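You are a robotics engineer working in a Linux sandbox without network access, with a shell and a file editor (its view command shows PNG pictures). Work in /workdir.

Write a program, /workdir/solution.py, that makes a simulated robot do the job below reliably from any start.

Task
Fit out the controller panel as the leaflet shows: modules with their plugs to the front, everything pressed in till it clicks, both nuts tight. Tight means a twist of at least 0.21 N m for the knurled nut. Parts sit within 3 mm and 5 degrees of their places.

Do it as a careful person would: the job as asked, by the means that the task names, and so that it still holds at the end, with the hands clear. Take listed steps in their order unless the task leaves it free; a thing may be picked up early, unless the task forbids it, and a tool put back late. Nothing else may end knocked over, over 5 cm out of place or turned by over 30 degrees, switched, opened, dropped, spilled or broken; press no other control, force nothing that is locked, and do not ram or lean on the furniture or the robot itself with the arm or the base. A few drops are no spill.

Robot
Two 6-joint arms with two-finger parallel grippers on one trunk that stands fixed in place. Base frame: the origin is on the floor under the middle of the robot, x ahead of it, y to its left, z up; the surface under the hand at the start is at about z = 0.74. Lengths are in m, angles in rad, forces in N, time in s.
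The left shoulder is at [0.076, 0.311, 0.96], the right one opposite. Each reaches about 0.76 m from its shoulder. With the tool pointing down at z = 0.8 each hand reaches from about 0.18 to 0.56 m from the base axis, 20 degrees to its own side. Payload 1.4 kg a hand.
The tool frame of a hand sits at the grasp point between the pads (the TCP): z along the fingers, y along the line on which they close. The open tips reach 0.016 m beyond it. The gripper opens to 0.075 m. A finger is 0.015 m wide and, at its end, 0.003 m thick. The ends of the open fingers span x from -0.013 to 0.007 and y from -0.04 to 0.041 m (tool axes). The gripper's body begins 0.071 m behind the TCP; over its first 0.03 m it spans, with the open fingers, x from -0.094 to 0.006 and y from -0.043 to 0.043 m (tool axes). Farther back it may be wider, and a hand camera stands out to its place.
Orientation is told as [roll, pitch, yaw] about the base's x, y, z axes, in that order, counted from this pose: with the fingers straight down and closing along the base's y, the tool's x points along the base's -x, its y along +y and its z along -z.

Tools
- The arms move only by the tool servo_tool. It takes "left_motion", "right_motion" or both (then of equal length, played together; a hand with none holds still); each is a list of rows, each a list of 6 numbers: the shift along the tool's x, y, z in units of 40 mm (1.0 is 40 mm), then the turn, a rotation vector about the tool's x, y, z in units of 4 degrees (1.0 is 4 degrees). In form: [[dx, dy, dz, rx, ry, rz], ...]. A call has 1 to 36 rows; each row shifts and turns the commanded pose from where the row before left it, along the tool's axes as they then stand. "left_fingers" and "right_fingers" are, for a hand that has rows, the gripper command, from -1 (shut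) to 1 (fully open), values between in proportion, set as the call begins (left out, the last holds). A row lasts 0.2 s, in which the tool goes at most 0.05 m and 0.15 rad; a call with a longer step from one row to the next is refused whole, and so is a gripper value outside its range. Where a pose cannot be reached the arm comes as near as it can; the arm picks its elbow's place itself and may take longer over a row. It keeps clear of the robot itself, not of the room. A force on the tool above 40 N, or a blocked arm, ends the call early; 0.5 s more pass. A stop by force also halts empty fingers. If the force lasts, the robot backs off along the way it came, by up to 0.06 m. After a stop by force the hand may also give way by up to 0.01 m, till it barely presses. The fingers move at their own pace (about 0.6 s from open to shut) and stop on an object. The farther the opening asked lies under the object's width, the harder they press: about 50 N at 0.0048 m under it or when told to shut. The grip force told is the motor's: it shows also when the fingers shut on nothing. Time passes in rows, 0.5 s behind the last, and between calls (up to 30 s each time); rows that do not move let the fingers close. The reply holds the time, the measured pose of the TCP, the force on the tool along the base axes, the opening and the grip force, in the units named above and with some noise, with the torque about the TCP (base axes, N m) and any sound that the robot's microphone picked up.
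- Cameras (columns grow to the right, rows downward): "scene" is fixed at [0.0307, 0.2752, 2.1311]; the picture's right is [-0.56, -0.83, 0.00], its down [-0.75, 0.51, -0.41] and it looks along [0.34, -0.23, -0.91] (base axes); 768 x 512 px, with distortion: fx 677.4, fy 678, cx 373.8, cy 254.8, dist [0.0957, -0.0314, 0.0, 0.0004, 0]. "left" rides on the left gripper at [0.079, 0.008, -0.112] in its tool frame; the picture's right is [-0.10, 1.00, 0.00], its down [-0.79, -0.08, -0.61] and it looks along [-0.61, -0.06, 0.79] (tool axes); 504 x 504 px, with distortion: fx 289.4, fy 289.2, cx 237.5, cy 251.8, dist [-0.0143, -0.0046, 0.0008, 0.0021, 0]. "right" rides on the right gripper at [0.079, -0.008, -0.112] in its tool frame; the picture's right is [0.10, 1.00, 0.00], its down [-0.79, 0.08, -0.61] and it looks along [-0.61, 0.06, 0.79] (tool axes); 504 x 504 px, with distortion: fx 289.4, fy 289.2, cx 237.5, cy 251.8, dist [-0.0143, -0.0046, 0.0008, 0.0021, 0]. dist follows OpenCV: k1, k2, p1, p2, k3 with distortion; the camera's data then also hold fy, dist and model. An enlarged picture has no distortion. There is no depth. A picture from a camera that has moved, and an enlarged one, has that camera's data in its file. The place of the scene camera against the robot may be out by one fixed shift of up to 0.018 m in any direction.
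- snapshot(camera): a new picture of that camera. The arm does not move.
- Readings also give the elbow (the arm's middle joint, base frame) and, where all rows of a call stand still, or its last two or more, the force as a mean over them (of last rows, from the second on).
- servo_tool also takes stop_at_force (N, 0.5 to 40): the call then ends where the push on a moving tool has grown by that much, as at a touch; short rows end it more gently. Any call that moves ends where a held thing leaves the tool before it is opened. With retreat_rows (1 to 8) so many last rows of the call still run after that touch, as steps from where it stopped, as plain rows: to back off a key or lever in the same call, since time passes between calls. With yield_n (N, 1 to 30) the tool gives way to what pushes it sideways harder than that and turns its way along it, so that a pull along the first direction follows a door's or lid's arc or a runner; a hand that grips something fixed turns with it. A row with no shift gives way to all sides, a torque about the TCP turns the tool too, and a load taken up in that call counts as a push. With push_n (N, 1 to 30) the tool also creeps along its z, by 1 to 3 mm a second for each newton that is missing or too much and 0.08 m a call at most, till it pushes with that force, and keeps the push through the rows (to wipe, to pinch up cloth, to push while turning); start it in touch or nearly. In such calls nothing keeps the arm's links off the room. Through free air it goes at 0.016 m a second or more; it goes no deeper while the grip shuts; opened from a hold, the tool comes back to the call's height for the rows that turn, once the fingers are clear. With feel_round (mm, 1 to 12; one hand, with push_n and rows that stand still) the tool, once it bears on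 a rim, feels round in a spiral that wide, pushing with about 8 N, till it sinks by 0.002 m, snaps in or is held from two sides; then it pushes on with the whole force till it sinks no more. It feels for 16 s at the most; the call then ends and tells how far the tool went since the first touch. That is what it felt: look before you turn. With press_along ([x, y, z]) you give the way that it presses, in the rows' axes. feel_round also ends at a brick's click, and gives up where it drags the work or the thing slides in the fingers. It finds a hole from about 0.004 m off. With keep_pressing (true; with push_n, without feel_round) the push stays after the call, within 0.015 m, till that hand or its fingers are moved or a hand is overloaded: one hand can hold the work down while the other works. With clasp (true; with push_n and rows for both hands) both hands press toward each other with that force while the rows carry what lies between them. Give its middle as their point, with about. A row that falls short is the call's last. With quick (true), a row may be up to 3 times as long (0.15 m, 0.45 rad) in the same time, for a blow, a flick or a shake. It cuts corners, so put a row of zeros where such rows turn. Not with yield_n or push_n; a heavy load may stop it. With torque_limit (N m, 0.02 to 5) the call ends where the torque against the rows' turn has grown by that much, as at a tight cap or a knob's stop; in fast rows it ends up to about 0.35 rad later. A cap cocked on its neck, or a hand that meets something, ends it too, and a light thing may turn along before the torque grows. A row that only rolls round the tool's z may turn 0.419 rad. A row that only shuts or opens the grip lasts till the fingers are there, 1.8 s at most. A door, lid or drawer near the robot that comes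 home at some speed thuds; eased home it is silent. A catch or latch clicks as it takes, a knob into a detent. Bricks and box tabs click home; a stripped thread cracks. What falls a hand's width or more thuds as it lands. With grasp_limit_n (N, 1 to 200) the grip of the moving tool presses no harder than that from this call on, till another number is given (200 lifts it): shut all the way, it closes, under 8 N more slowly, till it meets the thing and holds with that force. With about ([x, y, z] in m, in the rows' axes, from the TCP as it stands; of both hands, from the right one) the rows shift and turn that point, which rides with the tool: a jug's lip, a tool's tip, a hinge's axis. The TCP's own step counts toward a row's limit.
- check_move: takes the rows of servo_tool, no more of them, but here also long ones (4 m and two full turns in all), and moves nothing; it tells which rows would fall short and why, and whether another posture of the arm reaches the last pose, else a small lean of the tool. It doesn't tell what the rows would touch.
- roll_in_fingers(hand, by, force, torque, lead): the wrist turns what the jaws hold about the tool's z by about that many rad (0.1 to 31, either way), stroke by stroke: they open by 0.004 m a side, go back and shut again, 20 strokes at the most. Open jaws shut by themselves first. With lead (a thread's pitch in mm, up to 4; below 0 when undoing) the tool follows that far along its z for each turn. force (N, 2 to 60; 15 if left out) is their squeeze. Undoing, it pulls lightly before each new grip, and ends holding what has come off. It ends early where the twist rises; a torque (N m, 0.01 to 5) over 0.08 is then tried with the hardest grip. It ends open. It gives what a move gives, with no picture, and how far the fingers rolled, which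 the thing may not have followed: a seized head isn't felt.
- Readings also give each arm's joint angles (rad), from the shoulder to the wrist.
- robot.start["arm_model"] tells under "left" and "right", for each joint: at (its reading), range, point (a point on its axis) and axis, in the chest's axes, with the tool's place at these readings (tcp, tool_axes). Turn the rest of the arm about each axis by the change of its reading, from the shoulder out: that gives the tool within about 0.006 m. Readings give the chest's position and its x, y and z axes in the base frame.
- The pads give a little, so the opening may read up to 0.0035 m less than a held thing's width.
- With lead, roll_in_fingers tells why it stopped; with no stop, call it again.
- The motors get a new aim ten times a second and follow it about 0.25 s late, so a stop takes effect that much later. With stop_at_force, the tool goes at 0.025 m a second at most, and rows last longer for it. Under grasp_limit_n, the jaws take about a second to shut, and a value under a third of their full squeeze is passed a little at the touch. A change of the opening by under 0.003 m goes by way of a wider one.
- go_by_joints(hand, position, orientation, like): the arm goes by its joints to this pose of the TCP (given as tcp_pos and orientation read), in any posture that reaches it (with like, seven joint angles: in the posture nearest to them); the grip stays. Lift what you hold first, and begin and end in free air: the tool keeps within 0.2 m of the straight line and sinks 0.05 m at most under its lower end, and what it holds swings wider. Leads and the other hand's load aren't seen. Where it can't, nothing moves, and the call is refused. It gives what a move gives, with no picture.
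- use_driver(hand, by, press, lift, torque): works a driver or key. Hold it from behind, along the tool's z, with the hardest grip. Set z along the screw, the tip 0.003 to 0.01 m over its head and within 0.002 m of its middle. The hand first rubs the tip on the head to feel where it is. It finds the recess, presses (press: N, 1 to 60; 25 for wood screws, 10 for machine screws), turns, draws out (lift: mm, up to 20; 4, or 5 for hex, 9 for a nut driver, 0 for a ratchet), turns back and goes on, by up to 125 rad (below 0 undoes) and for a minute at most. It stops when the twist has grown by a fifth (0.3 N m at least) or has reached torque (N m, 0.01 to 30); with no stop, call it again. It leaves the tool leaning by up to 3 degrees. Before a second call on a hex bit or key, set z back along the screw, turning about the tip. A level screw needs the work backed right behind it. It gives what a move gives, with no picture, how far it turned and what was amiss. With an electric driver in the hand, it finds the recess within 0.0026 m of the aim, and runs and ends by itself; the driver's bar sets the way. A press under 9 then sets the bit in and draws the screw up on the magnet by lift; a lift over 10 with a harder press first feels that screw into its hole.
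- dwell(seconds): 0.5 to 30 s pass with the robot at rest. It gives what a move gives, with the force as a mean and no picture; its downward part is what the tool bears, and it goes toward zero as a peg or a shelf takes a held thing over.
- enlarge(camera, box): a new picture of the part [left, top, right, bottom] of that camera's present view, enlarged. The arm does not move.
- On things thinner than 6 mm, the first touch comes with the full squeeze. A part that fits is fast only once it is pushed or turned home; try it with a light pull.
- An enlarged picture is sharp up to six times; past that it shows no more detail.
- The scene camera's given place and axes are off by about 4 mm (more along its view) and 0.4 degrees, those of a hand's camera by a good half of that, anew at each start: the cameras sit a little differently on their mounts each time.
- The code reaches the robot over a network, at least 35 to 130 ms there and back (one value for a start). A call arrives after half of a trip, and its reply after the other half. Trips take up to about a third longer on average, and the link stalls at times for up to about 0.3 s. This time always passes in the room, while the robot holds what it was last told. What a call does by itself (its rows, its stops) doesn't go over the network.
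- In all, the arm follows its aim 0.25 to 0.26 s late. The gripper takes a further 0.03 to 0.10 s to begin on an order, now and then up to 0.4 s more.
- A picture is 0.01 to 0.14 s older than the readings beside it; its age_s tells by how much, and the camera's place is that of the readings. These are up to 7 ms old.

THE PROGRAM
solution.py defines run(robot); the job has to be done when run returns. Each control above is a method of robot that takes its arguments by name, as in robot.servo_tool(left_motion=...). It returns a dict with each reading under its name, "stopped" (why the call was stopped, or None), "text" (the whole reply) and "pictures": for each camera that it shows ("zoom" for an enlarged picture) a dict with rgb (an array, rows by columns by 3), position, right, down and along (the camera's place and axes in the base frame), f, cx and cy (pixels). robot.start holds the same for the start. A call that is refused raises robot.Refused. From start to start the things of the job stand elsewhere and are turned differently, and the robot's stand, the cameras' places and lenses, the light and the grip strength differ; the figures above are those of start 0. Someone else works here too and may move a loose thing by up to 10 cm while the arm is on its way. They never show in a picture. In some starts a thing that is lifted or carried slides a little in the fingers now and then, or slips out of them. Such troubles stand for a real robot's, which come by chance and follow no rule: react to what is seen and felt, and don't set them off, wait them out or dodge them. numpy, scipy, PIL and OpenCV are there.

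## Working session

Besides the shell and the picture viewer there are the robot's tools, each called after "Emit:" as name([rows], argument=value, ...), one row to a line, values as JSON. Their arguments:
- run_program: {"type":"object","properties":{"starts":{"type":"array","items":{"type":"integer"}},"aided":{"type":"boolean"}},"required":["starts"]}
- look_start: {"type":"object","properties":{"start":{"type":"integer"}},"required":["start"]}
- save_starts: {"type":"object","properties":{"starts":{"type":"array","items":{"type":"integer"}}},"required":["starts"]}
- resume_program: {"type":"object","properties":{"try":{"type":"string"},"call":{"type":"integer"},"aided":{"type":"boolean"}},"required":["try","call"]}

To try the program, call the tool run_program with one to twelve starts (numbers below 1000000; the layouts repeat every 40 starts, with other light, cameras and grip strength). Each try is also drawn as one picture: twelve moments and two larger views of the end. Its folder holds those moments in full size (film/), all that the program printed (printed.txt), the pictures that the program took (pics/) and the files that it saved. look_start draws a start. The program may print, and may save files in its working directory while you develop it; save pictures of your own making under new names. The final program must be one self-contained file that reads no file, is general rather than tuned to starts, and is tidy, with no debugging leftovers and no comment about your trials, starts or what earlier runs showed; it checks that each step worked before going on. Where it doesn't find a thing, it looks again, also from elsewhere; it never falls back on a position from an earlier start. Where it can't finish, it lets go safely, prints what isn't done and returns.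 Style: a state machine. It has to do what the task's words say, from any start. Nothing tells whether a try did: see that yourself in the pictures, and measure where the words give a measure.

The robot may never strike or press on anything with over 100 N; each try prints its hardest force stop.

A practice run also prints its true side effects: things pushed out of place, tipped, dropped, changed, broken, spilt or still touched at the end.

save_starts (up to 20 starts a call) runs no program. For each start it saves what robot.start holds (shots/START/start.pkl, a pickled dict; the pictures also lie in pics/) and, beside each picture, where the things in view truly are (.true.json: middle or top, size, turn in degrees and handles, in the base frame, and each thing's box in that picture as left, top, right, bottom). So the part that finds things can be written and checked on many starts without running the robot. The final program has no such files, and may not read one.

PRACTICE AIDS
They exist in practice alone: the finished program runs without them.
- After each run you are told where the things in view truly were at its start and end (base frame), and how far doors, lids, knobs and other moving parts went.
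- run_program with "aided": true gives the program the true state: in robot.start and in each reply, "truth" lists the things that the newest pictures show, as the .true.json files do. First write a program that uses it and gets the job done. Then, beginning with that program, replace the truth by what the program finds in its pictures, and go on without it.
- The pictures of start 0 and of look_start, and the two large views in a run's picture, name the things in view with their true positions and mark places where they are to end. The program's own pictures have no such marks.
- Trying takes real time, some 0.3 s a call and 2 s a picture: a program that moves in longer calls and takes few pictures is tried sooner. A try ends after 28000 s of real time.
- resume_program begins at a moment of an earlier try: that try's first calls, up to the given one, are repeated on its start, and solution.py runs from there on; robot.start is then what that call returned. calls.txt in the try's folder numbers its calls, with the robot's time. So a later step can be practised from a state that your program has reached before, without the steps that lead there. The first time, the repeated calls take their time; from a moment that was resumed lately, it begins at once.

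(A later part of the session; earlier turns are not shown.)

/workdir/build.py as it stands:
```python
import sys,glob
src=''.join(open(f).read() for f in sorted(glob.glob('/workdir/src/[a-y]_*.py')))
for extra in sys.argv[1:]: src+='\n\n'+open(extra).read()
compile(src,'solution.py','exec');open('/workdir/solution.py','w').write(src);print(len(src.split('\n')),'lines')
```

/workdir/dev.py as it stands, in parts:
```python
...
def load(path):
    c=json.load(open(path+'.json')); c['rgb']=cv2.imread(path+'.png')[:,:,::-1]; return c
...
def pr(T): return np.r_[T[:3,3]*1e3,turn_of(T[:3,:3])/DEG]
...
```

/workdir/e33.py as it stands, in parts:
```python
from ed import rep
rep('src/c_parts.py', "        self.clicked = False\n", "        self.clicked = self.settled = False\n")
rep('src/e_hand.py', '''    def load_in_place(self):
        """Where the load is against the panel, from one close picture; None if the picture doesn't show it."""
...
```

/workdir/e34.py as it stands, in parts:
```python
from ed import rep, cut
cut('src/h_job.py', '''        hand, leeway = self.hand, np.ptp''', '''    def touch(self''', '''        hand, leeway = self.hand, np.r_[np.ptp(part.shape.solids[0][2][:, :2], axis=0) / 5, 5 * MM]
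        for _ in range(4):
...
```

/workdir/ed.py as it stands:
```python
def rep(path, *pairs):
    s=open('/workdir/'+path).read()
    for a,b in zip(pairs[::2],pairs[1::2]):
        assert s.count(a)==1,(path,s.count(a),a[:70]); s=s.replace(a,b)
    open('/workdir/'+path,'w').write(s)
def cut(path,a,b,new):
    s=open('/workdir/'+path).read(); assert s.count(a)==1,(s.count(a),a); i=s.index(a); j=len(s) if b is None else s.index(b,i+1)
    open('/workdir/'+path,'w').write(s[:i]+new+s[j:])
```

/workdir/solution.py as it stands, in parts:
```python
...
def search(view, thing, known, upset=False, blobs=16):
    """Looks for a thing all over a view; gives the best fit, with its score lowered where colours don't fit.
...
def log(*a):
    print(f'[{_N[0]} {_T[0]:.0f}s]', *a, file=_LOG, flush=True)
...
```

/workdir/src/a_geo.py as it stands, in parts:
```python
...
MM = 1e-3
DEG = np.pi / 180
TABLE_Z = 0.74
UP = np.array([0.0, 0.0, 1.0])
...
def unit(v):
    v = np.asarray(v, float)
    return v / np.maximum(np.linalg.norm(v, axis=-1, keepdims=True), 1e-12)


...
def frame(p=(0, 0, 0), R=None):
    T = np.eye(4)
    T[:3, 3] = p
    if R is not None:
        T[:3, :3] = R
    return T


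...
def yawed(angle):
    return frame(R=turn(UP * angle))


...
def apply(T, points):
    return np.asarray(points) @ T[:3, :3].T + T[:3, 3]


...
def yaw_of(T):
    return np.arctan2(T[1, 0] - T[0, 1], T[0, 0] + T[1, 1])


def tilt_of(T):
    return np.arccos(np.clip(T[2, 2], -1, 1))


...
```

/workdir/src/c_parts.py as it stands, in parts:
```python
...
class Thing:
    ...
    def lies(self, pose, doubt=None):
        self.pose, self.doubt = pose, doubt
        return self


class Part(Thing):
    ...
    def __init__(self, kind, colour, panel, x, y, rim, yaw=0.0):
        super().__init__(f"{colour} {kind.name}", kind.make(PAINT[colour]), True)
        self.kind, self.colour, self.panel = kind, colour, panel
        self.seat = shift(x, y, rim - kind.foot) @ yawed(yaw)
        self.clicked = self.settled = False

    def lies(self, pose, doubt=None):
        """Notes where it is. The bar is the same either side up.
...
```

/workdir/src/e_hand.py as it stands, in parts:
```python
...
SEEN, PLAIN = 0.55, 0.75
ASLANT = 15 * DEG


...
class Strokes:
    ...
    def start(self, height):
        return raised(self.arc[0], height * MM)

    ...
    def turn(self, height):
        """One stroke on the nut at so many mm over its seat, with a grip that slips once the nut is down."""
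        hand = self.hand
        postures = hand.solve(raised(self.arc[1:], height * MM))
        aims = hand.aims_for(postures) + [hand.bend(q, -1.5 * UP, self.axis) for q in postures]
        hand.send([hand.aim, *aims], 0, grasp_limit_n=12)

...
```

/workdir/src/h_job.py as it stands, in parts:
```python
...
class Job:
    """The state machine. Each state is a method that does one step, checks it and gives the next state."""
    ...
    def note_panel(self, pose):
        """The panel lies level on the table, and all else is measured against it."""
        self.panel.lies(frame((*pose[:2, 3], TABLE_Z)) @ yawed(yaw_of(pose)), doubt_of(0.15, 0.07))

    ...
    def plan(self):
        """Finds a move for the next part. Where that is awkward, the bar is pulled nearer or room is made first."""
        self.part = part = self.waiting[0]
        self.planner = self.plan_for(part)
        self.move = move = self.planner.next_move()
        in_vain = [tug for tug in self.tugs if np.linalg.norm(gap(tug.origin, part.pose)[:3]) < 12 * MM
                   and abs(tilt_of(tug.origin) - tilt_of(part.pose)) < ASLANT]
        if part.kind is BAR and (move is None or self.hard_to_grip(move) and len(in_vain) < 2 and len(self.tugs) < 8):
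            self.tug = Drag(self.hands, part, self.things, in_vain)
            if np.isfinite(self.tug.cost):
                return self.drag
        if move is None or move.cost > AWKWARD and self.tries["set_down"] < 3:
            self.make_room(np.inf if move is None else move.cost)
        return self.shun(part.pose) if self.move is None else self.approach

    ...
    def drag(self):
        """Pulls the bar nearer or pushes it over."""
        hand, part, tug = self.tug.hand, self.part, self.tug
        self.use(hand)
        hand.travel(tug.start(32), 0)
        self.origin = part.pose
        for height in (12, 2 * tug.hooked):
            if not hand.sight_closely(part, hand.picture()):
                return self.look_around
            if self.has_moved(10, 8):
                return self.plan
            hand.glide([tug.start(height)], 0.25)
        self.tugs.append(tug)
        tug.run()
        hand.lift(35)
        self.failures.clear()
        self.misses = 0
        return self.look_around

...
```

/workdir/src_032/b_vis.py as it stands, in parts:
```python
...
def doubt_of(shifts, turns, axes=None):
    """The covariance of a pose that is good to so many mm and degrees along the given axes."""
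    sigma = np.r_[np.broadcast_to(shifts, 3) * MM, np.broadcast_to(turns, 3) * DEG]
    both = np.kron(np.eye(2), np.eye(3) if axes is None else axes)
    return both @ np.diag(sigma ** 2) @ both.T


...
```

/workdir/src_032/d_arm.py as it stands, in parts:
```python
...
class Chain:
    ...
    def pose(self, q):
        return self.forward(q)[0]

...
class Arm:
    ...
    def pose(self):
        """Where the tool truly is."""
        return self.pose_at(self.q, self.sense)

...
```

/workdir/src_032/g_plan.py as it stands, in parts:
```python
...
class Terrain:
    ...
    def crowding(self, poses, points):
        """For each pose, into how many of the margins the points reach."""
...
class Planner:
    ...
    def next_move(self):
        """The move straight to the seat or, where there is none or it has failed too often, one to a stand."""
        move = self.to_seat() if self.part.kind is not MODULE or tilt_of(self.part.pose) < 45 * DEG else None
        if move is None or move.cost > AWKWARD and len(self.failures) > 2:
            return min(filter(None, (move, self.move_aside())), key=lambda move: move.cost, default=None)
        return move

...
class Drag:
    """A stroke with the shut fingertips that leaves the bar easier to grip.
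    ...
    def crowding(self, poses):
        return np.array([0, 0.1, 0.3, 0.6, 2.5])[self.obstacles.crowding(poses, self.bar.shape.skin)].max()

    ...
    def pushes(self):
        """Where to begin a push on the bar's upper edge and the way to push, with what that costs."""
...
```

```bash
cd /workdir; python build.py; cp solution.py final_035.py; cat > q22.py <<'EOF'
import glob,re,ast
for d in sorted(glob.glob('runs/034_start*')):
    L=open(d+'/log.txt').read().split('\n'); print(d, 'flat ok/fail', sum('flat' in l and 'True' in l for l in L), [l.split('flat')[1] for l in L if ' flat ' in l and 'False' in l])
    for l in L:
        m=re.search(r'(BEFORE \w+|END) (\[.*)',l)
        if m:
            T=ast.literal_eval(m.group(2)); k=m.group(1)
            want={'BEFORE relay':('relay',),'BEFORE plug':('terminal','module'),'BEFORE fuse':('fuse',)}.get(k,('module','terminal','relay','fuse','bar','nut'))
            print('  ',k,' '.join(w[:3]+':'+''.join(str(v[2]) for n,v in T if n.startswith(w))+'/'+str(max([max(map(abs,v[0])) for n,v in T if n.startswith(w)],default='-')) for w in want))
    st=None;n=0;hard=[]
    for l in L:
        m=re.search(r'== (\w+)',l)
        if m and m.group(1)!='lift_off': st=m.group(1)
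        if st=='settle' and 'take_out' in l: n+=1
        if st=='settle' and ('TROUBLE' in l or '>>' in l): hard.append(l[:150])
    print('   settle relandings',n,hard)
EOF
python q22.py
```

```text
2875 lines
runs/034_start30 flat ok/fail 12 []
   BEFORE relay rel:1331/1
   BEFORE plug ter:11112/1 mod:01111/0
   BEFORE fuse fus:0/0
   END mod:00000/0 ter:00000/0 rel:0000/0 fus:0/0 bar:180/1 nut:/-
   settle relandings 0 []
runs/034_start32 flat ok/fail 12 []
   BEFORE relay rel:0020/1
   BEFORE plug ter:10114/2 mod:00101/0
   BEFORE fuse fus:1/0
   END mod:00000/0 ter:00000/0 rel:0000/0 fus:0/0 bar:0/1 nut:/-
   settle relandings 0 []
runs/034_start35 flat ok/fail 12 []
   BEFORE relay rel:3112/1
   BEFORE plug ter:10011/1 mod:10010/1
   BEFORE fuse fus:1/0
   END mod:00000/0 ter:00000/0 rel:0000/0 fus:0/0 bar:0/1 nut:/-
   settle relandings 0 []
runs/034_start36 flat ok/fail 12 []
   BEFORE relay rel:1010/1
   BEFORE plug ter:11224/4 mod:11203/1
   BEFORE fuse fus:1/0
   END mod:00010/1 ter:00010/1 rel:0000/0 fus:0/0 bar:0/1 nut:/-
   settle relandings 2 []
runs/034_start38 flat ok/fail 12 []
   BEFORE relay rel:2310/1
   BEFORE plug ter:10141/1 mod:10100/0
   BEFORE fuse fus:1/0
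   END mod:00000/0 ter:00000/0 rel:0000/0 fus:0/0 bar:0/1 nut:/-
   settle relandings 2 []
runs/034_start39 flat ok/fail 12 []
   BEFORE relay rel:0131/1
   BEFORE plug ter:10001/1 mod:10000/0
   BEFORE fuse fus:0/0
   END mod:00000/0 ter:00000/0 rel:0010/0 fus:0/0 bar:180/1 nut:/-
   settle relandings 0 []
runs/034_start60 flat ok/fail 12 []
   BEFORE relay rel:0114/1
   BEFORE plug ter:11103/1 mod:01100/0
   BEFORE fuse fus:0/0
   END mod:00000/0 ter:00000/0 rel:0001/1 fus:0/0 bar:0/1 nut:/-
   settle relandings 2 []
runs/034_start63 flat ok/fail 12 []
   BEFORE relay rel:1222/1
   BEFORE plug ter:21140/2 mod:21000/1
   BEFORE fuse fus:1/0
   END mod:01000/0 ter:12010/1 rel:0000/1 fus:0/0 bar:0/0 nut:/-
   settle relandings 1 []
runs/034_start67 flat ok/fail 12 []
   BEFORE relay rel:0131/1
   BEFORE plug ter:11102/1 mod:11000/0
   BEFORE fuse fus:1/0
   END mod:00101/1 ter:00102/1 rel:0000/0 fus:0/0 bar:180/1 nut:/-
   settle relandings 0 []
```

```bash
cd /workdir; for s in 35 39 67 63; do echo "--- $s"; awk '/== /{st=$0} /TROUBLE/{print st " :: " substr($0,index($0,"TROUBLE")+8,70)} /lean .* to /{mv=$0} /TROUBLE.*force/{print "      " mv}' runs/034_start$s/log.txt | cut -c1-170; done
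```

```text
--- 35
[429 631s] == push orange relay :: stopped in row 7 (right hand): the force on the tool passed its limit 
      [422 621s]     orange relay right lean 42 to 90 tip [-0.  1. 17.] skew 0 seat dz 0 cost 0.5
[795 1291s] == screw brass nut :: stopped in row 21 (left hand): the held thing left the tool; the comma
--- 39
[269 390s] == push white plug :: stopped in row 7 (left hand): the force on the tool passed its limit a
      [254 366s]     white plug left lean 41 to -0 tip [ 1. -0.  7.] skew 0 seat dz 0 cost 0.8
--- 67
[256 396s] == hover blue module :: stopped in row 4 (right hand): the force on the tool passed its limit 
      [256 396s]     blue module right lean 62 to 90 tip [ 0. 11. 44.] skew 0 seat dz 0 cost 2.3
[309 477s] == push blue module :: stopped in row 3 (right hand): the force on the tool passed its limit 
      [263 410s]     blue module right lean 69 to 90 tip [-0. 11. 44.] skew 0 seat dz 6 cost 4.2
[322 494s] == land blue module :: stopped in row 4 (right hand): the force on the tool passed its limit 
      [315 486s]     blue module right lean 71 from 92 to 91 tip [-0. 14. 58.] skew 0 seat dz 6 cost 3.5
[323 496s] == recover blue module :: stopped in row 1 (right hand): the force on the tool passed its limit 
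      [315 486s]     blue module right lean 71 from 92 to 91 tip [-0. 14. 58.] skew 0 seat dz 6 cost 3.5
[1030 1805s] == screw brass nut :: stopped in row 18 (right hand): the held thing left the tool; the comm
--- 63
[120 173s] == back_off white module :: the part slipped out of the fingers
[222 313s] == pick red module :: the part slipped out of the fingers
[663 970s] == let_go tin bar :: stopped in row 4 (right hand): the held thing left the tool; the comma
[711 1073s] == hover brass nut :: the part slipped out of the fingers
[719 1093s] == pick brass nut :: the part slipped out of the fingers
[809 1230s] == screw brass nut :: stopped in row 15 (left hand): the held thing left the tool; the comma
[822 1262s] == screw brass nut :: stopped in row 11 (left hand): the held thing left the tool; the comma
[835 1292s] == screw brass nut :: stopped in row 6 (left hand): the held thing left the tool; the comman
[848 1319s] == screw brass nut :: stopped in row 7 (left hand): the held thing left the tool; the comman
```

```bash
cd /workdir; python - <<'EOF'
import pickle,glob,json
def walk(o):
    if isinstance(o,dict):
        if 'centre' in o and 'name' in o: yield o
        else:
            for v in o.values(): yield from walk(v)
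    elif isinstance(o,(list,tuple)):
        for v in o: yield from walk(v)
for d in sorted(glob.glob('runs/034_start*')):
    R=pickle.load(open(d+'/rec.pkl','rb')); last=None; out=[]
    for i,r in enumerate([R['start']]+[r for _,_,r in R['rec']]):
        for t in walk(r.get('truth',())):
            if 'bar' in t['name']:
                v=t['tilt']
                if last is None or abs(v-last)>12: out.append((i,v,[round(c*1000) for c in t['centre']],t['yaw'])); last=v
    print(d,out)
EOF
for s in 30 39 67; do echo "--- $s"; grep -n "tin bar" runs/034_start$s/log.txt | grep -v "fit#" | grep "==\|lean" | awk '{$1="";$2="";print}' | cut -c1-110 | tr '\n' ';' | sed 's/ tin bar//g; s/  */ /g'; echo; grep "tug\|ATTITUDE" runs/034_start$s/log.txt | cut -c1-230; done
```

```text
runs/034_start30 [(0, 37, [694, -234, 750], -81.0), (607, 91, [707, -232, 751], -81.0), (620, 180, [722, -230, 744], -81.0)]
runs/034_start32 [(0, 0, [644, -235, 754], -86.0)]
runs/034_start35 [(0, 29, [691, -200, 749], -87.0), (567, 0, [692, -200, 744], -88.0)]
runs/034_start36 [(0, 0, [660, -235, 754], -90.0)]
runs/034_start38 [(0, 0, [660, -235, 754], -90.0)]
runs/034_start39 [(0, 36, [689, -278, 750], -103.0), (584, 91, [705, -280, 751], -103.0), (597, 180, [720, -284, 744], -103.0)]
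runs/034_start60 [(0, 0, [675, -251, 754], -90.0)]
runs/034_start63 [(0, 0, [660, -235, 754], -90.0)]
runs/034_start67 [(0, 0, [677, -236, 754], -86.0), (769, 81, [710, -252, 764], -130.0), (783, 180, [710, -254, 744], -115.0)]
--- 30
 == plan; right lean 45 from -30 to 90 tip [-0. 0. -2.] skew 45 seat dz 8 cost 11.5; == drag; == look_around; == choose; == plan; right lean 90 from 54 to 0 tip [29. 1. 4.] skew 45 seat dz 12 cost 18.7; == drag; == look_around; == choose; == plan; == drag; == look_around; == choose; == plan; right lean 55 from 56 to 90 tip [-26. 0. 1.] skew 15 seat dz 0 cost 8.9; == approach; == pick; == carry; right lean 53 to 91 tip [-30. -0. -2.] skew 0 seat dz 8 cost 0.5; == hover; == land; == push; == let_go; == check; == fitted; == choose;
[600 860s]     tug right tool [ -5.6  -0.7  16.5  -8.4 137.3   3.3] hooked False spot [-0. 19. -6.] way [25.7  4.1 -0. ] cost 6.3 bar [ 680.  -235.5  745.5   27.    31.7   95.2]
[613 879s]     tug right tool [ -6.3  -0.8  16.3  -8.4 134.8   3.5] hooked False spot [  0.    4.8 -10.1] way [25.7  4.1 -0. ] cost 6.4 bar [ 688.8 -234.1  751.    64.4   75.5   76.3]
[626 900s]     tug right tool [ -7.1  -0.1  16.   -0.6 132.5   0.2] hooked True spot [-75.8  -1.6   5. ] way [-70.3 -71.2   0. ] cost 4.6 bar [ 707.8 -230.5  739.6    0.1   -0.2   99.2]
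--- 39
 == plan; right lean 55 from 42 to 90 tip [ 3. 0. -2.] skew 30 seat dz 8 cost 9.6; == drag; == look_around; == choose; == plan; right lean 90 from 47 to 0 tip [32. -2. 4.] skew 30 seat dz 12 cost 12.4; == drag; == look_around; == choose; == plan; right lean 55 from 32 to 90 tip [2. 0. 1.] skew 45 seat dz 0 cost 7.9; == drag; == look_around; == choose; == plan; == plan; right lean 55 from 44 to 90 tip [2. 0. 1.] skew 0 seat dz 0 cost 4.1; == approach; == pick; == carry; right lean 55 to 90 tip [-2. -0. 1.] skew 0 seat dz 8 cost 0.7; == hover; == land; == adjust; == land; == push; == let_go; == check; == fitted; == choose;
[577 860s]     tug right tool [ -5.6  -0.3  16.5  -3.8 137.5   1.5] hooked False spot [-0.  19.1 -5.8] way [25.3 -5.8 -0. ] cost 6.5 bar [ 693.2 -282.5  745.5   30.3   24.2   74.4]
[590 880s]     tug right tool [ -7.1  -0.3  16.   -3.1 132.5   1.4] hooked False spot [ -0.    5.  -10.1] way [25.3 -5.9 -0. ] cost 6.5 bar [ 706.3 -284.7  750.9   73.9   58.6   60. ]
[604 902s]     tug right tool [ -6.3   0.5  16.3   5.6 134.9  -2.3] hooked True spot [-76.2  -1.8   5. ] way [-98.4 -17.7   0. ] cost 3.1 bar [ 724.2 -289.6  739.9   -0.9   -0.5   76.6]
--- 67
 == plan; right lean 50 from 50 to 90 tip [ 3. 0. -5.] skew 45 seat dz 8 cost 6.0; == approach; == pick; == look_around; == choose; == plan; right lean 90 from 28 to 0 tip [28. -2. 4.] skew 30 seat dz 8 cost 12.9; == drag; == look_around; == choose; == plan; right lean 45 from 49 to 90 tip [-27. 0. 1.] skew 15 seat dz 0 cost 9.2; == approach; == pick; == look_around; == choose; == plan; right lean 45 from 49 to 90 tip [-27. 0. 1.] skew 15 seat dz 0 cost 10.2; == approach; == pick; == look_around; == choose; == plan; right lean 55 from 34 to 90 tip [2. 0. 1.] skew 30 seat dz 0 cost 10.4; == drag; == look_around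; == choose; == plan; right lean 45 from 41 to 90 tip [-27. 0. 1.] skew 0 seat dz 0 cost 6.3; == approach; == pick; == carry; right lean 43 to 90 tip [-32. -0. -0.] skew 0 seat dz 8 cost 0.5; == hover; == land; == push; == let_go; == check; == fitted; == choose;
[776 1170s]     tug right tool [ -6.4  -0.4  16.3  -4.4 134.9   1.8] hooked False spot [  0.    5.  -10.1] way [ 22.1 -13.7  -0. ] cost 6.6 bar [ 703.  -256.3  751.    80.4   44.6   45.7]
[807 1216s]     tug right tool [ -4.9   0.3  16.8   4.4 139.9  -1.6] hooked True spot [-75.4  -1.2   5. ] way [-44.8 -22.2   0. ] cost 8.5 bar [ 708.8 -260.1  741.3   -1.7    0.7   63.6]
```

```bash
cd /workdir; sed -n '/^class Drag/,/^class /p' src/*.py; sed -n '/^class Planner/,$p' src/g_plan.py
```

```text
class Drag:
    """A stroke with the shut fingertips that leaves the bar easier to grip.
    Where it lies flat it is pulled nearer by a hole; where it leans or stands on edge it is pushed over."""

    def __init__(self, hands, bar, things, in_vain):
        self.bar, self.origin = bar, bar.pose
        self.hooked = tilt_of(bar.pose) < ASLANT
        terrain = Terrain([thing for thing in things if thing is not bar])
        slides_off = self.hooked and not bar.on_table
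        self.obstacles = Terrain([thing for thing in things
                                  if thing is not bar and not (slides_off and thing.name == "rest")])
        options = []
        for hand in hands:
            for spot, way, cost in self.pulls(hand) if self.hooked else self.pushes():
                cost += 2 * sum(np.linalg.norm(apply(tug.origin, tug.spot) - spot) < 25 * MM
                                and unit(tug.way) @ unit(way) > 0.8 for tug in in_vain)
                outward = spot - hand.chain.points[1]
                tools = np.array([self.tip_down(np.arctan2(outward[1], outward[0]), lean * DEG, roll * DEG)
                                  for lean in np.arange(40, 61, 2.5) for roll in (0, -60, 60)])
                path = np.array([frame(spot + share * way) @ tools for share in np.linspace(0, 1, 6)])
                costs = strain(hand, path, 0, terrain).max(0) + np.abs(tools[:, 2, 1]) + 10 * np.linalg.norm(outward)
                options.append((cost + costs.min(), hand, apply(inv(bar.pose), spot), way, tools[costs.argmin()]))
        self.cost, self.hand, self.spot, self.way, self.tool = min(options, key=lambda option: option[0])

    def crowding(self, poses):
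        return np.array([0, 0.1, 0.3, 0.6, 2.5])[self.obstacles.crowding(poses, self.bar.shape.skin)].max()

    def pulls(self, hand):
        """Where to hook the bar and the way to pull it, with what that costs. It is kept off the robot."""
        for side, veer, length in itertools.product((-1, 1), range(-45, 46, 15), (50, 75, 100)):
            hole = np.array([side * BAR_HOLE, 0, BAR.height - 3]) * MM
            spot = apply(self.bar.pose, hole)
            inward = unit((hand.chain.points[1] - spot) * (1, 1, 0))
            way = turned_about(UP, veer * DEG, inward) * length * MM
            trail = self.trail(hole, way)
            free = np.cumprod(~self.obstacles.hit_by(trail, self.bar.shape.skin)).mean()
            cost = self.crowding(trail) - 40 * free * way @ inward
            yield spot - 2 * MM * unit(way), way, cost if np.linalg.norm((spot + way)[:2]) > 0.45 else np.inf

    def pushes(self):
        """Where to begin a push on the bar's upper edge and the way to push, with what that costs."""
        bar = self.bar
        along, top = bar.pose[:3, 0], apply(bar.pose, bar.shape.corners)[:, 2].max()
        for side, station in itertools.product((-1, 1), range(-60, 61, 20)):
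            across = side * unit(np.cross(UP, along))
            if across @ bar.pose[:3, 2] * bar.pose[2, 2] > -0.15:
                width = np.ptp(apply(bar.pose, bar.shape.corners) @ across)
                spot = bar.middle + station * MM * along - across * (width / 2 + 10 * MM)
                fallen = frame((*(bar.middle + 15 * MM * across)[:2], TABLE_Z)) @ yawed(yaw_of(bar.pose))
                yield np.r_[spot[:2], top - 6.5 * MM], 26 * MM * across, abs(station) / 40 + self.crowding(fallen[None])

    @staticmethod
    def tip_down(heading, lean, roll):
        """The tool's pose about the lowest corner of its shut fingertips."""
        tool = leaning(heading, lean) @ yawed(roll)
        return shift(*-apply(tool, FINGER_TIP + (0, 2.9 * np.sign(-tool[2, 1].round(3)), 0))) @ tool

    def trail(self, hole, way):
        """The bar's poses as it trails behind the hole."""
        poses = [self.bar.footing]
        for _ in range(5):
            spot, tail = apply(poses[-1], [hole, hole * (-0.55, 0, 1)])
            swing = angle_about(UP, spot - tail, spot + way / 5 - tail)
            poses.append(nudged(poses[-1], np.r_[way / 5, UP * swing], spot))
        return np.array(poses[1:])

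    def start(self, height):
        return frame(apply(self.bar.pose, self.spot) + height * MM * UP) @ self.tool

    def run(self):
        hand, spot = self.hand, apply(self.bar.pose, self.spot)
        shares = np.r_[0, 0, np.linspace(0, 1, 16), 1, 1, 1]
        postures = hand.solve(np.array([frame(share * self.way) @ self.start(0) for share in shares]))
        down = np.minimum(np.minimum(3 + 3 * np.arange(21), 8), 2 + 2 * np.arange(21)[::-1]) * self.hooked
        forces = np.outer(down, -UP) + np.outer(down * (0 < shares) / 2, unit(self.way))
        with contextlib.suppress(Blocked):
            hand.send(hand.aims_for(postures) + [hand.bend(q, force, spot + share * self.way)
                                                 for q, force, share in zip(postures, forces, shares)])
        hand.relax()
        self.bar.pose = frame(self.way / 2) @ self.bar.pose


# ---------------------------------------------------------------- the job

CLICK_FORCES = (16, 20, 24)
SETTLE_FORCE = 14
TOP_GRIP = 6.5
TIGHT, TWIST_DOUBT = 0.21, 0.2
PATIENCE = {"survey": 4, "survey_by_hand": 4, "find": 10, "land": 120, "adjust": 120, "push": 80, "screw": 80}


class Job:
class Planner:
    """Finds the next move that brings a part nearer to its seat, among the other things as they lie."""

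    def __init__(self, hands, part, things, failures):
        self.hands, self.part, self.failures = hands, part, failures
        self.terrain = Terrain([thing for thing in things if thing is not part])
        self.known_stands = {}

    def takes(self, hand, grips):
        """What each grip costs on the part as it lies; more where it would turn the part against something,
        where the fingers would catch something else as they shut, or where one like it has come to nothing."""
        poses = self.part.footing @ grips.entry
        costs = grips.cost + strain(hand, poses, grips.span + 8, self.terrain)
        askew = np.isfinite(costs) & (grips.entry != grips.held).any((1, 2))
        turned = raised(poses[askew] @ np.linalg.inv(grips.held[askew]), 2 * MM)
        costs[askew] += 4 * self.terrain.hit_by(turned, self.part.shape.skin)
        for width in np.unique(grips.width[np.isfinite(costs)]):
            these = np.isfinite(costs) & (grips.width == width)
            costs[these] += 5 * self.terrain.hit_by(poses[these], gripper_shape(round(width), False).skin)
        for move in self.failures:
            costs += (move.hand is hand) * ((grips.entry * move.entry)[:, :3, :3].sum((1, 2)) > 1 + 2 * np.cos(0.3))
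        return with_blindness(costs, hand, raised(poses, 25 * MM), self.part, self.part.pose, self.terrain)

    def to_seat(self):
        """The best move straight to the seat, if there is one."""
        moves = []
        for hand in self.hands:
            grips = grips_of(self.part.kind, upward_axis(self.part.pose))
            seats, _ = seats_of(self.part)
            grips = grips.only(np.flatnonzero((hand.slack(seats[:, None] @ grips.held) > 0.05).any(0)))
            taking = self.takes(hand, grips)
            grips, taking = grips.only(np.flatnonzero(np.isfinite(taking))), taking[np.isfinite(taking)]
            seats, seating = seating_cost(hand, self.part, grips.held, grips.width, self.terrain)
            moves.append(self.cheapest(hand, grips, seats, taking + seating))
        return min(filter(None, moves), key=lambda move: move.cost, default=None)

    @staticmethod
    def cheapest(hand, grips, targets, costs):
        if not np.isfinite(costs).any():
            return None
        target, grip = np.unravel_index(costs.argmin(), costs.shape)
        return Move(hand, grips.rows[grip], targets[target], costs.min())

    def stands(self, any_way):
        """The stands, and for each what the way on from there to the seat costs."""
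        if any_way in self.known_stands:
            return self.known_stands[any_way]
        turns = [(0, 0, 0)] if self.part.kind is not FUSE else []
        if any_way and self.part.kind.foot:
            turns += [(90, 0, 0), (-90, 0, 0), (0, 90, 0), (0, -90, 0)]
        if any_way and self.part.kind is NUT:
            turns += [(0, pitch, 0) for pitch in (20, -20, -80, -90, -100)]
        stands = stands_for(self.part.shape.skin, [turn(np.array(rotvec) * DEG) for rotvec in turns], self.terrain)
        grips = Grips([row for up in {upward_axis(stand) for stand in stands}
                       for row in grips_of(self.part.kind, up, False).rows])
        onward = np.full(len(stands), np.inf)
        links = [(grips.cost + strain(hand, stands[:, None] @ grips.held, grips.span + 8, self.terrain),
                  seating_cost(hand, self.part, grips.held, grips.width, self.terrain)[1].min(0))
                 for hand in self.hands]
        for _ in range(3):
            for handling, seating in links:
                rest = np.minimum(seating, 5 + (handling + onward[:, None]).min(0, initial=np.inf))
                onward = np.minimum(onward, (handling + rest).min(1, initial=np.inf))
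        self.known_stands[any_way] = stands, onward
        return stands, onward

    def to_stand(self, any_way):
        """The best move to a stand from which the part can go on, if there is one."""
        stands, onward = self.stands(any_way)
        stands, onward = stands[np.isfinite(onward)], onward[np.isfinite(onward)]
        moves = []
        for hand in self.hands:
            grips = grips_of(self.part.kind, upward_axis(self.part.pose))
            taking = self.takes(hand, grips)
            best = {grips.rows[i][5]: i for i in np.argsort(-taking) if np.isfinite(taking[i])}
            grips, taking = grips.only(best.values()), taking[list(best.values())]
            leaving = strain(hand, stands[:, None] @ grips.held, grips.span + 8, self.terrain)
            moves.append(self.cheapest(hand, grips, stands, 4 + taking + leaving + 0.7 * onward[:, None]))
        return min(filter(None, moves), key=lambda move: move.cost, default=None)

    def move_aside(self):
        return self.to_stand(False) or self.to_stand(True)

    def next_move(self):
        """The move straight to the seat or, where there is none or it has failed too often, one to a stand."""
        move = self.to_seat() if self.part.kind is not MODULE or tilt_of(self.part.pose) < 45 * DEG else None
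        if move is None or move.cost > AWKWARD and len(self.failures) > 2:
            return min(filter(None, (move, self.move_aside())), key=lambda move: move.cost, default=None)
        return move

    def hindrance(self, move):
        """What a move that was planned among other things costs among these."""
        leaving = strain(move.hand, (move.target @ move.held)[None], move.width + 2, self.terrain)
        return (self.takes(move.hand, Grips([move.grip])) + leaving)[0]

    @staticmethod
    def present_grip(hand):
        held, width = inv(hand.hold), round(hand.opening + 1)
        return Grips([(held, held, width, width, 0.0)])

    def load_to_seat(self, hand):
        """The best move to the seat for the part as it lies in the fingers, if there is one."""
        grips = self.present_grip(hand)
        seats, costs = seating_cost(hand, self.part, grips.held, grips.width, self.terrain, lenient_strain)
        return self.cheapest(hand, grips, seats, costs)

    def load_to_stand(self, hand):
        """The best move to a stand for the part as it lies in the fingers, if there is one.
        Should it be asked for again, that spot costs more."""
        grips = self.present_grip(hand)
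        for any_way, limit in ((False, np.inf), (True, np.inf), (True, 50)):
            stands, onward = self.stands(any_way)
            leaving = lenient_strain(hand, stands[:, None] @ grips.held, grips.width + 8, self.terrain)
            move = self.cheapest(hand, grips, stands, leaving + np.minimum(onward, limit)[:, None])
            if move is not None:
                onward += 2 * (np.linalg.norm(stands[:, :3, 3] - move.target[:3, 3], axis=1) < 50 * MM)
                return move
        return None

    def load_to_table(self, hand):
        """The best move to a free spot for the part as it hangs, till it or the fingers touch the table."""
        grips = self.present_grip(hand)
        gripper = apply(grips.held[0], gripper_shape(round(grips.width[0] + 8)).corners)
        points = np.vstack([self.part.shape.skin, gripper])
        spots = stands_for(points, [(hand.pose @ hand.hold)[:3, :3]], self.terrain)
        poses = raised(spots, 1 * MM)[:, None] @ grips.held
        return self.cheapest(hand, grips, spots, lenient_strain(hand, poses, grips.width + 8, self.terrain))


class Drag:
    """A stroke with the shut fingertips that leaves the bar easier to grip.
    Where it lies flat it is pulled nearer by a hole; where it leans or stands on edge it is pushed over."""

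    def __init__(self, hands, bar, things, in_vain):
        self.bar, self.origin = bar, bar.pose
        self.hooked = tilt_of(bar.pose) < ASLANT
        terrain = Terrain([thing for thing in things if thing is not bar])
        slides_off = self.hooked and not bar.on_table
        self.obstacles = Terrain([thing for thing in things
                                  if thing is not bar and not (slides_off and thing.name == "rest")])
        options = []
        for hand in hands:
            for spot, way, cost in self.pulls(hand) if self.hooked else self.pushes():
                cost += 2 * sum(np.linalg.norm(apply(tug.origin, tug.spot) - spot) < 25 * MM
                                and unit(tug.way) @ unit(way) > 0.8 for tug in in_vain)
                outward = spot - hand.chain.points[1]
                tools = np.array([self.tip_down(np.arctan2(outward[1], outward[0]), lean * DEG, roll * DEG)
                                  for lean in np.arange(40, 61, 2.5) for roll in (0, -60, 60)])
                path = np.array([frame(spot + share * way) @ tools for share in np.linspace(0, 1, 6)])
                costs = strain(hand, path, 0, terrain).max(0) + np.abs(tools[:, 2, 1]) + 10 * np.linalg.norm(outward)
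                options.append((cost + costs.min(), hand, apply(inv(bar.pose), spot), way, tools[costs.argmin()]))
        self.cost, self.hand, self.spot, self.way, self.tool = min(options, key=lambda option: option[0])

    def crowding(self, poses):
        return np.array([0, 0.1, 0.3, 0.6, 2.5])[self.obstacles.crowding(poses, self.bar.shape.skin)].max()

    def pulls(self, hand):
        """Where to hook the bar and the way to pull it, with what that costs. It is kept off the robot."""
        for side, veer, length in itertools.product((-1, 1), range(-45, 46, 15), (50, 75, 100)):
            hole = np.array([side * BAR_HOLE, 0, BAR.height - 3]) * MM
            spot = apply(self.bar.pose, hole)
            inward = unit((hand.chain.points[1] - spot) * (1, 1, 0))
            way = turned_about(UP, veer * DEG, inward) * length * MM
            trail = self.trail(hole, way)
            free = np.cumprod(~self.obstacles.hit_by(trail, self.bar.shape.skin)).mean()
            cost = self.crowding(trail) - 40 * free * way @ inward
            yield spot - 2 * MM * unit(way), way, cost if np.linalg.norm((spot + way)[:2]) > 0.45 else np.inf

    def pushes(self):
        """Where to begin a push on the bar's upper edge and the way to push, with what that costs."""
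        bar = self.bar
        along, top = bar.pose[:3, 0], apply(bar.pose, bar.shape.corners)[:, 2].max()
        for side, station in itertools.product((-1, 1), range(-60, 61, 20)):
            across = side * unit(np.cross(UP, along))
            if across @ bar.pose[:3, 2] * bar.pose[2, 2] > -0.15:
                width = np.ptp(apply(bar.pose, bar.shape.corners) @ across)
                spot = bar.middle + station * MM * along - across * (width / 2 + 10 * MM)
                fallen = frame((*(bar.middle + 15 * MM * across)[:2], TABLE_Z)) @ yawed(yaw_of(bar.pose))
                yield np.r_[spot[:2], top - 6.5 * MM], 26 * MM * across, abs(station) / 40 + self.crowding(fallen[None])

    @staticmethod
    def tip_down(heading, lean, roll):
        """The tool's pose about the lowest corner of its shut fingertips."""
        tool = leaning(heading, lean) @ yawed(roll)
        return shift(*-apply(tool, FINGER_TIP + (0, 2.9 * np.sign(-tool[2, 1].round(3)), 0))) @ tool

    def trail(self, hole, way):
        """The bar's poses as it trails behind the hole."""
        poses = [self.bar.footing]
        for _ in range(5):
            spot, tail = apply(poses[-1], [hole, hole * (-0.55, 0, 1)])
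            swing = angle_about(UP, spot - tail, spot + way / 5 - tail)
            poses.append(nudged(poses[-1], np.r_[way / 5, UP * swing], spot))
        return np.array(poses[1:])

    def start(self, height):
        return frame(apply(self.bar.pose, self.spot) + height * MM * UP) @ self.tool

    def run(self):
        hand, spot = self.hand, apply(self.bar.pose, self.spot)
        shares = np.r_[0, 0, np.linspace(0, 1, 16), 1, 1, 1]
        postures = hand.solve(np.array([frame(share * self.way) @ self.start(0) for share in shares]))
        down = np.minimum(np.minimum(3 + 3 * np.arange(21), 8), 2 + 2 * np.arange(21)[::-1]) * self.hooked
        forces = np.outer(down, -UP) + np.outer(down * (0 < shares) / 2, unit(self.way))
        with contextlib.suppress(Blocked):
            hand.send(hand.aims_for(postures) + [hand.bend(q, force, spot + share * self.way)
                                                 for q, force, share in zip(postures, forces, shares)])
        hand.relax()
        self.bar.pose = frame(self.way / 2) @ self.bar.pose
```

```bash
cd /workdir; cp -r src src_035; cat > e35.py <<'EOF'
from ed import rep, cut
cut('src/g_plan.py', '''    def pushes(self):''', '''    @staticmethod
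    def tip_down''', '''    def pushes(self):
        """Where to begin a push on the bar and the way to push, with what that costs. So that it stays the same side
        up, a leaning bar is pushed low and slides; one on edge is pushed high and falls back the way it came."""
        bar = self.bar
        along, corners = bar.pose[:3, 0], apply(bar.pose, bar.shape.corners)
        on_edge = tilt_of(bar.pose) > ON_EDGE
        depths = {6.5: 0} if on_edge else {14: 0, 11: 1.5, 6.5: 4}
        for side, station, depth in itertools.product((-1, 1), range(-60, 61, 20), depths):
            across = side * unit(np.cross(UP, along))
            if on_edge or across @ bar.pose[:3, 2] > -0.15:
                spot = bar.middle + station * MM * along - across * (np.ptp(corners @ across) / 2 + (8 + depth / 3) * MM)
                spot[2] = max(corners[:, 2].max() - depth * MM, TABLE_Z + 5 * MM)
                fallen = frame((*(bar.middle + 15 * MM * across)[:2], TABLE_Z)) @ yawed(yaw_of(bar.pose))
                onto_back = on_edge and bar.lay is not None and across @ (bar.middle - bar.lay) > 0
                yield spot, 26 * MM * across, abs(station) / 40 + self.crowding(fallen[None]) + depths[depth] + 4 * onto_back

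''')
rep('src/g_plan.py', '''                spot = bar.middle + station * MM * along - across * (np.ptp(corners @ across) / 2 + (8 + depth / 3) * MM)
''', '''                clear = np.ptp(corners @ across) / 2 + (8 + depth / 3) * MM
                spot = bar.middle + station * MM * along - clear * across
''', '''                yield spot, 26 * MM * across, abs(station) / 40 + self.crowding(fallen[None]) + depths[depth] + 4 * onto_back
''', '''                cost = abs(station) / 40 + self.crowding(fallen[None]) + depths[depth] + 4 * onto_back
                yield spot, 26 * MM * across, cost
''', '''where it leans or stands on edge it is pushed over."""''', '''where it leans or stands on edge it is pushed flat."""''')
rep('src/e_hand.py', "ASLANT = 15 * DEG\n", "ASLANT, ON_EDGE = 15 * DEG, 65 * DEG\n")
rep('src/c_parts.py', "        self.clicked = self.settled = False\n", "        self.clicked = self.settled = False\n        self.lay = None  # where its middle was when it last lay on its underside\n")
rep('src/h_job.py', '''        self.move = move = self.planner.next_move()
''', '''        self.move = move = self.planner.next_move()
        if tilt_of(part.pose) < ON_EDGE:
            part.lay = part.middle
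''', '''"""Pulls the bar nearer or pushes it over."""''', '''"""Pulls the bar nearer or pushes it flat."""''')
EOF
python e35.py; python - <<'EOF'
import json,glob,re
for n in range(20):
    for t in json.load(open(f'/workdir/shots/{n}/pics/000_scene.true.json'))['things']:
        if 'bar' in t['name'] and t['tilt']>3: print(n,t['centre'],t['yaw'],t['tilt'])
for n in range(20,30):
    for l in open(f'/workdir/runs/031_start{n}/log.txt'):
        if ' tug ' in l and 'False' in l: print(n,l[l.index('spot'):].strip())
EOF
cat > q23.py <<'EOF'
from dev import *
d=pickle.load(open('shots/0/start.pkl','rb'))
class R: start=d
job=Job(R); job.note_panel(frame((.5735,.03,.74)))
rest=job.fixtures[2].lies(frame((.66,-.235,.74)),doubt_of(1,1)); job.fixtures[1].lies(frame((.565,-.225,.74)),doubt_of(1,1))
bar=job.parts[17]
for p,lay in (([680,-235.5,745.5,27,31.7,95.2],None),([693.2,-282.5,745.5,30.3,24.2,74.4],None),([688.8+10,-234.1,751,64.4,75.5,76.3],(.69,-.234,.75)),([706.3,-284.7,750.9,73.9,58.6,60],(.693,-.282,.75)),([703,-256.3,751,80.4,44.6,45.7],(.677,-.236,.754))):
    bar.lies(frame(np.array(p[:3])*MM,turn(np.array(p[3:])*DEG)),doubt_of(1,1)); bar.lay=None if lay is None else np.array(lay)
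    t=time.time(); tug=Drag(job.hands,bar,job.things,[])
    print(round(tilt_of(bar.pose)/DEG),tug.hand.side,round(tug.cost,1),'spot',apply(bar.pose,tug.spot)*1e3,'own',tug.spot*1e3,'way',tug.way*1e3,'tool',pr(tug.tool)[3:],round(time.time()-t,1))
EOF
python q23.py
```

```text
1 [0.671, -0.246, 0.751] -128.0 5
10 [0.697, -0.254, 0.749] -83.0 33
12 [0.67, -0.152, 0.751] -111.0 5
17 [0.692, -0.277, 0.749] -101.0 29
28 spot [ 0.  20.2 -4.1] way [-26.   1.  -0.] cost 6.1 bar [ 611.2 -236.   745.1   23.5  -25.4  -89.7]
37 right 8.9 spot [ 658.79 -238.86  745.  ] own [  0.    16.9  -13.26] way [25.68  4.07 -0.  ] tool [ -8.58 139.78   3.12] 0.5
36 right 7.0 spot [ 667.72 -297.19  745.  ] own [-20.    17.15 -13.09] way [25.35 -5.79 -0.  ] tool [ -1.59 139.99   0.58] 0.4
89 right 9.3 spot [ 716.84 -231.2   755.69] own [ 0.01  4.52 18.31] way [-25.67  -4.13   0.  ] tool [ -8.02 129.8    3.74] 0.3
89 right 7.1 spot [ 724.24 -288.9   755.61] own [-0.    4.27 18.54] way [-25.31   5.93   0.  ] tool [ -2.18 129.99   1.02] 0.3
89 right 9.2 spot [ 718.63 -266.03  755.78] own [ 0.01  4.37 18.51] way [-22.08  13.74   0.  ] tool [ -4.51 129.94   2.1 ] 0.3
```

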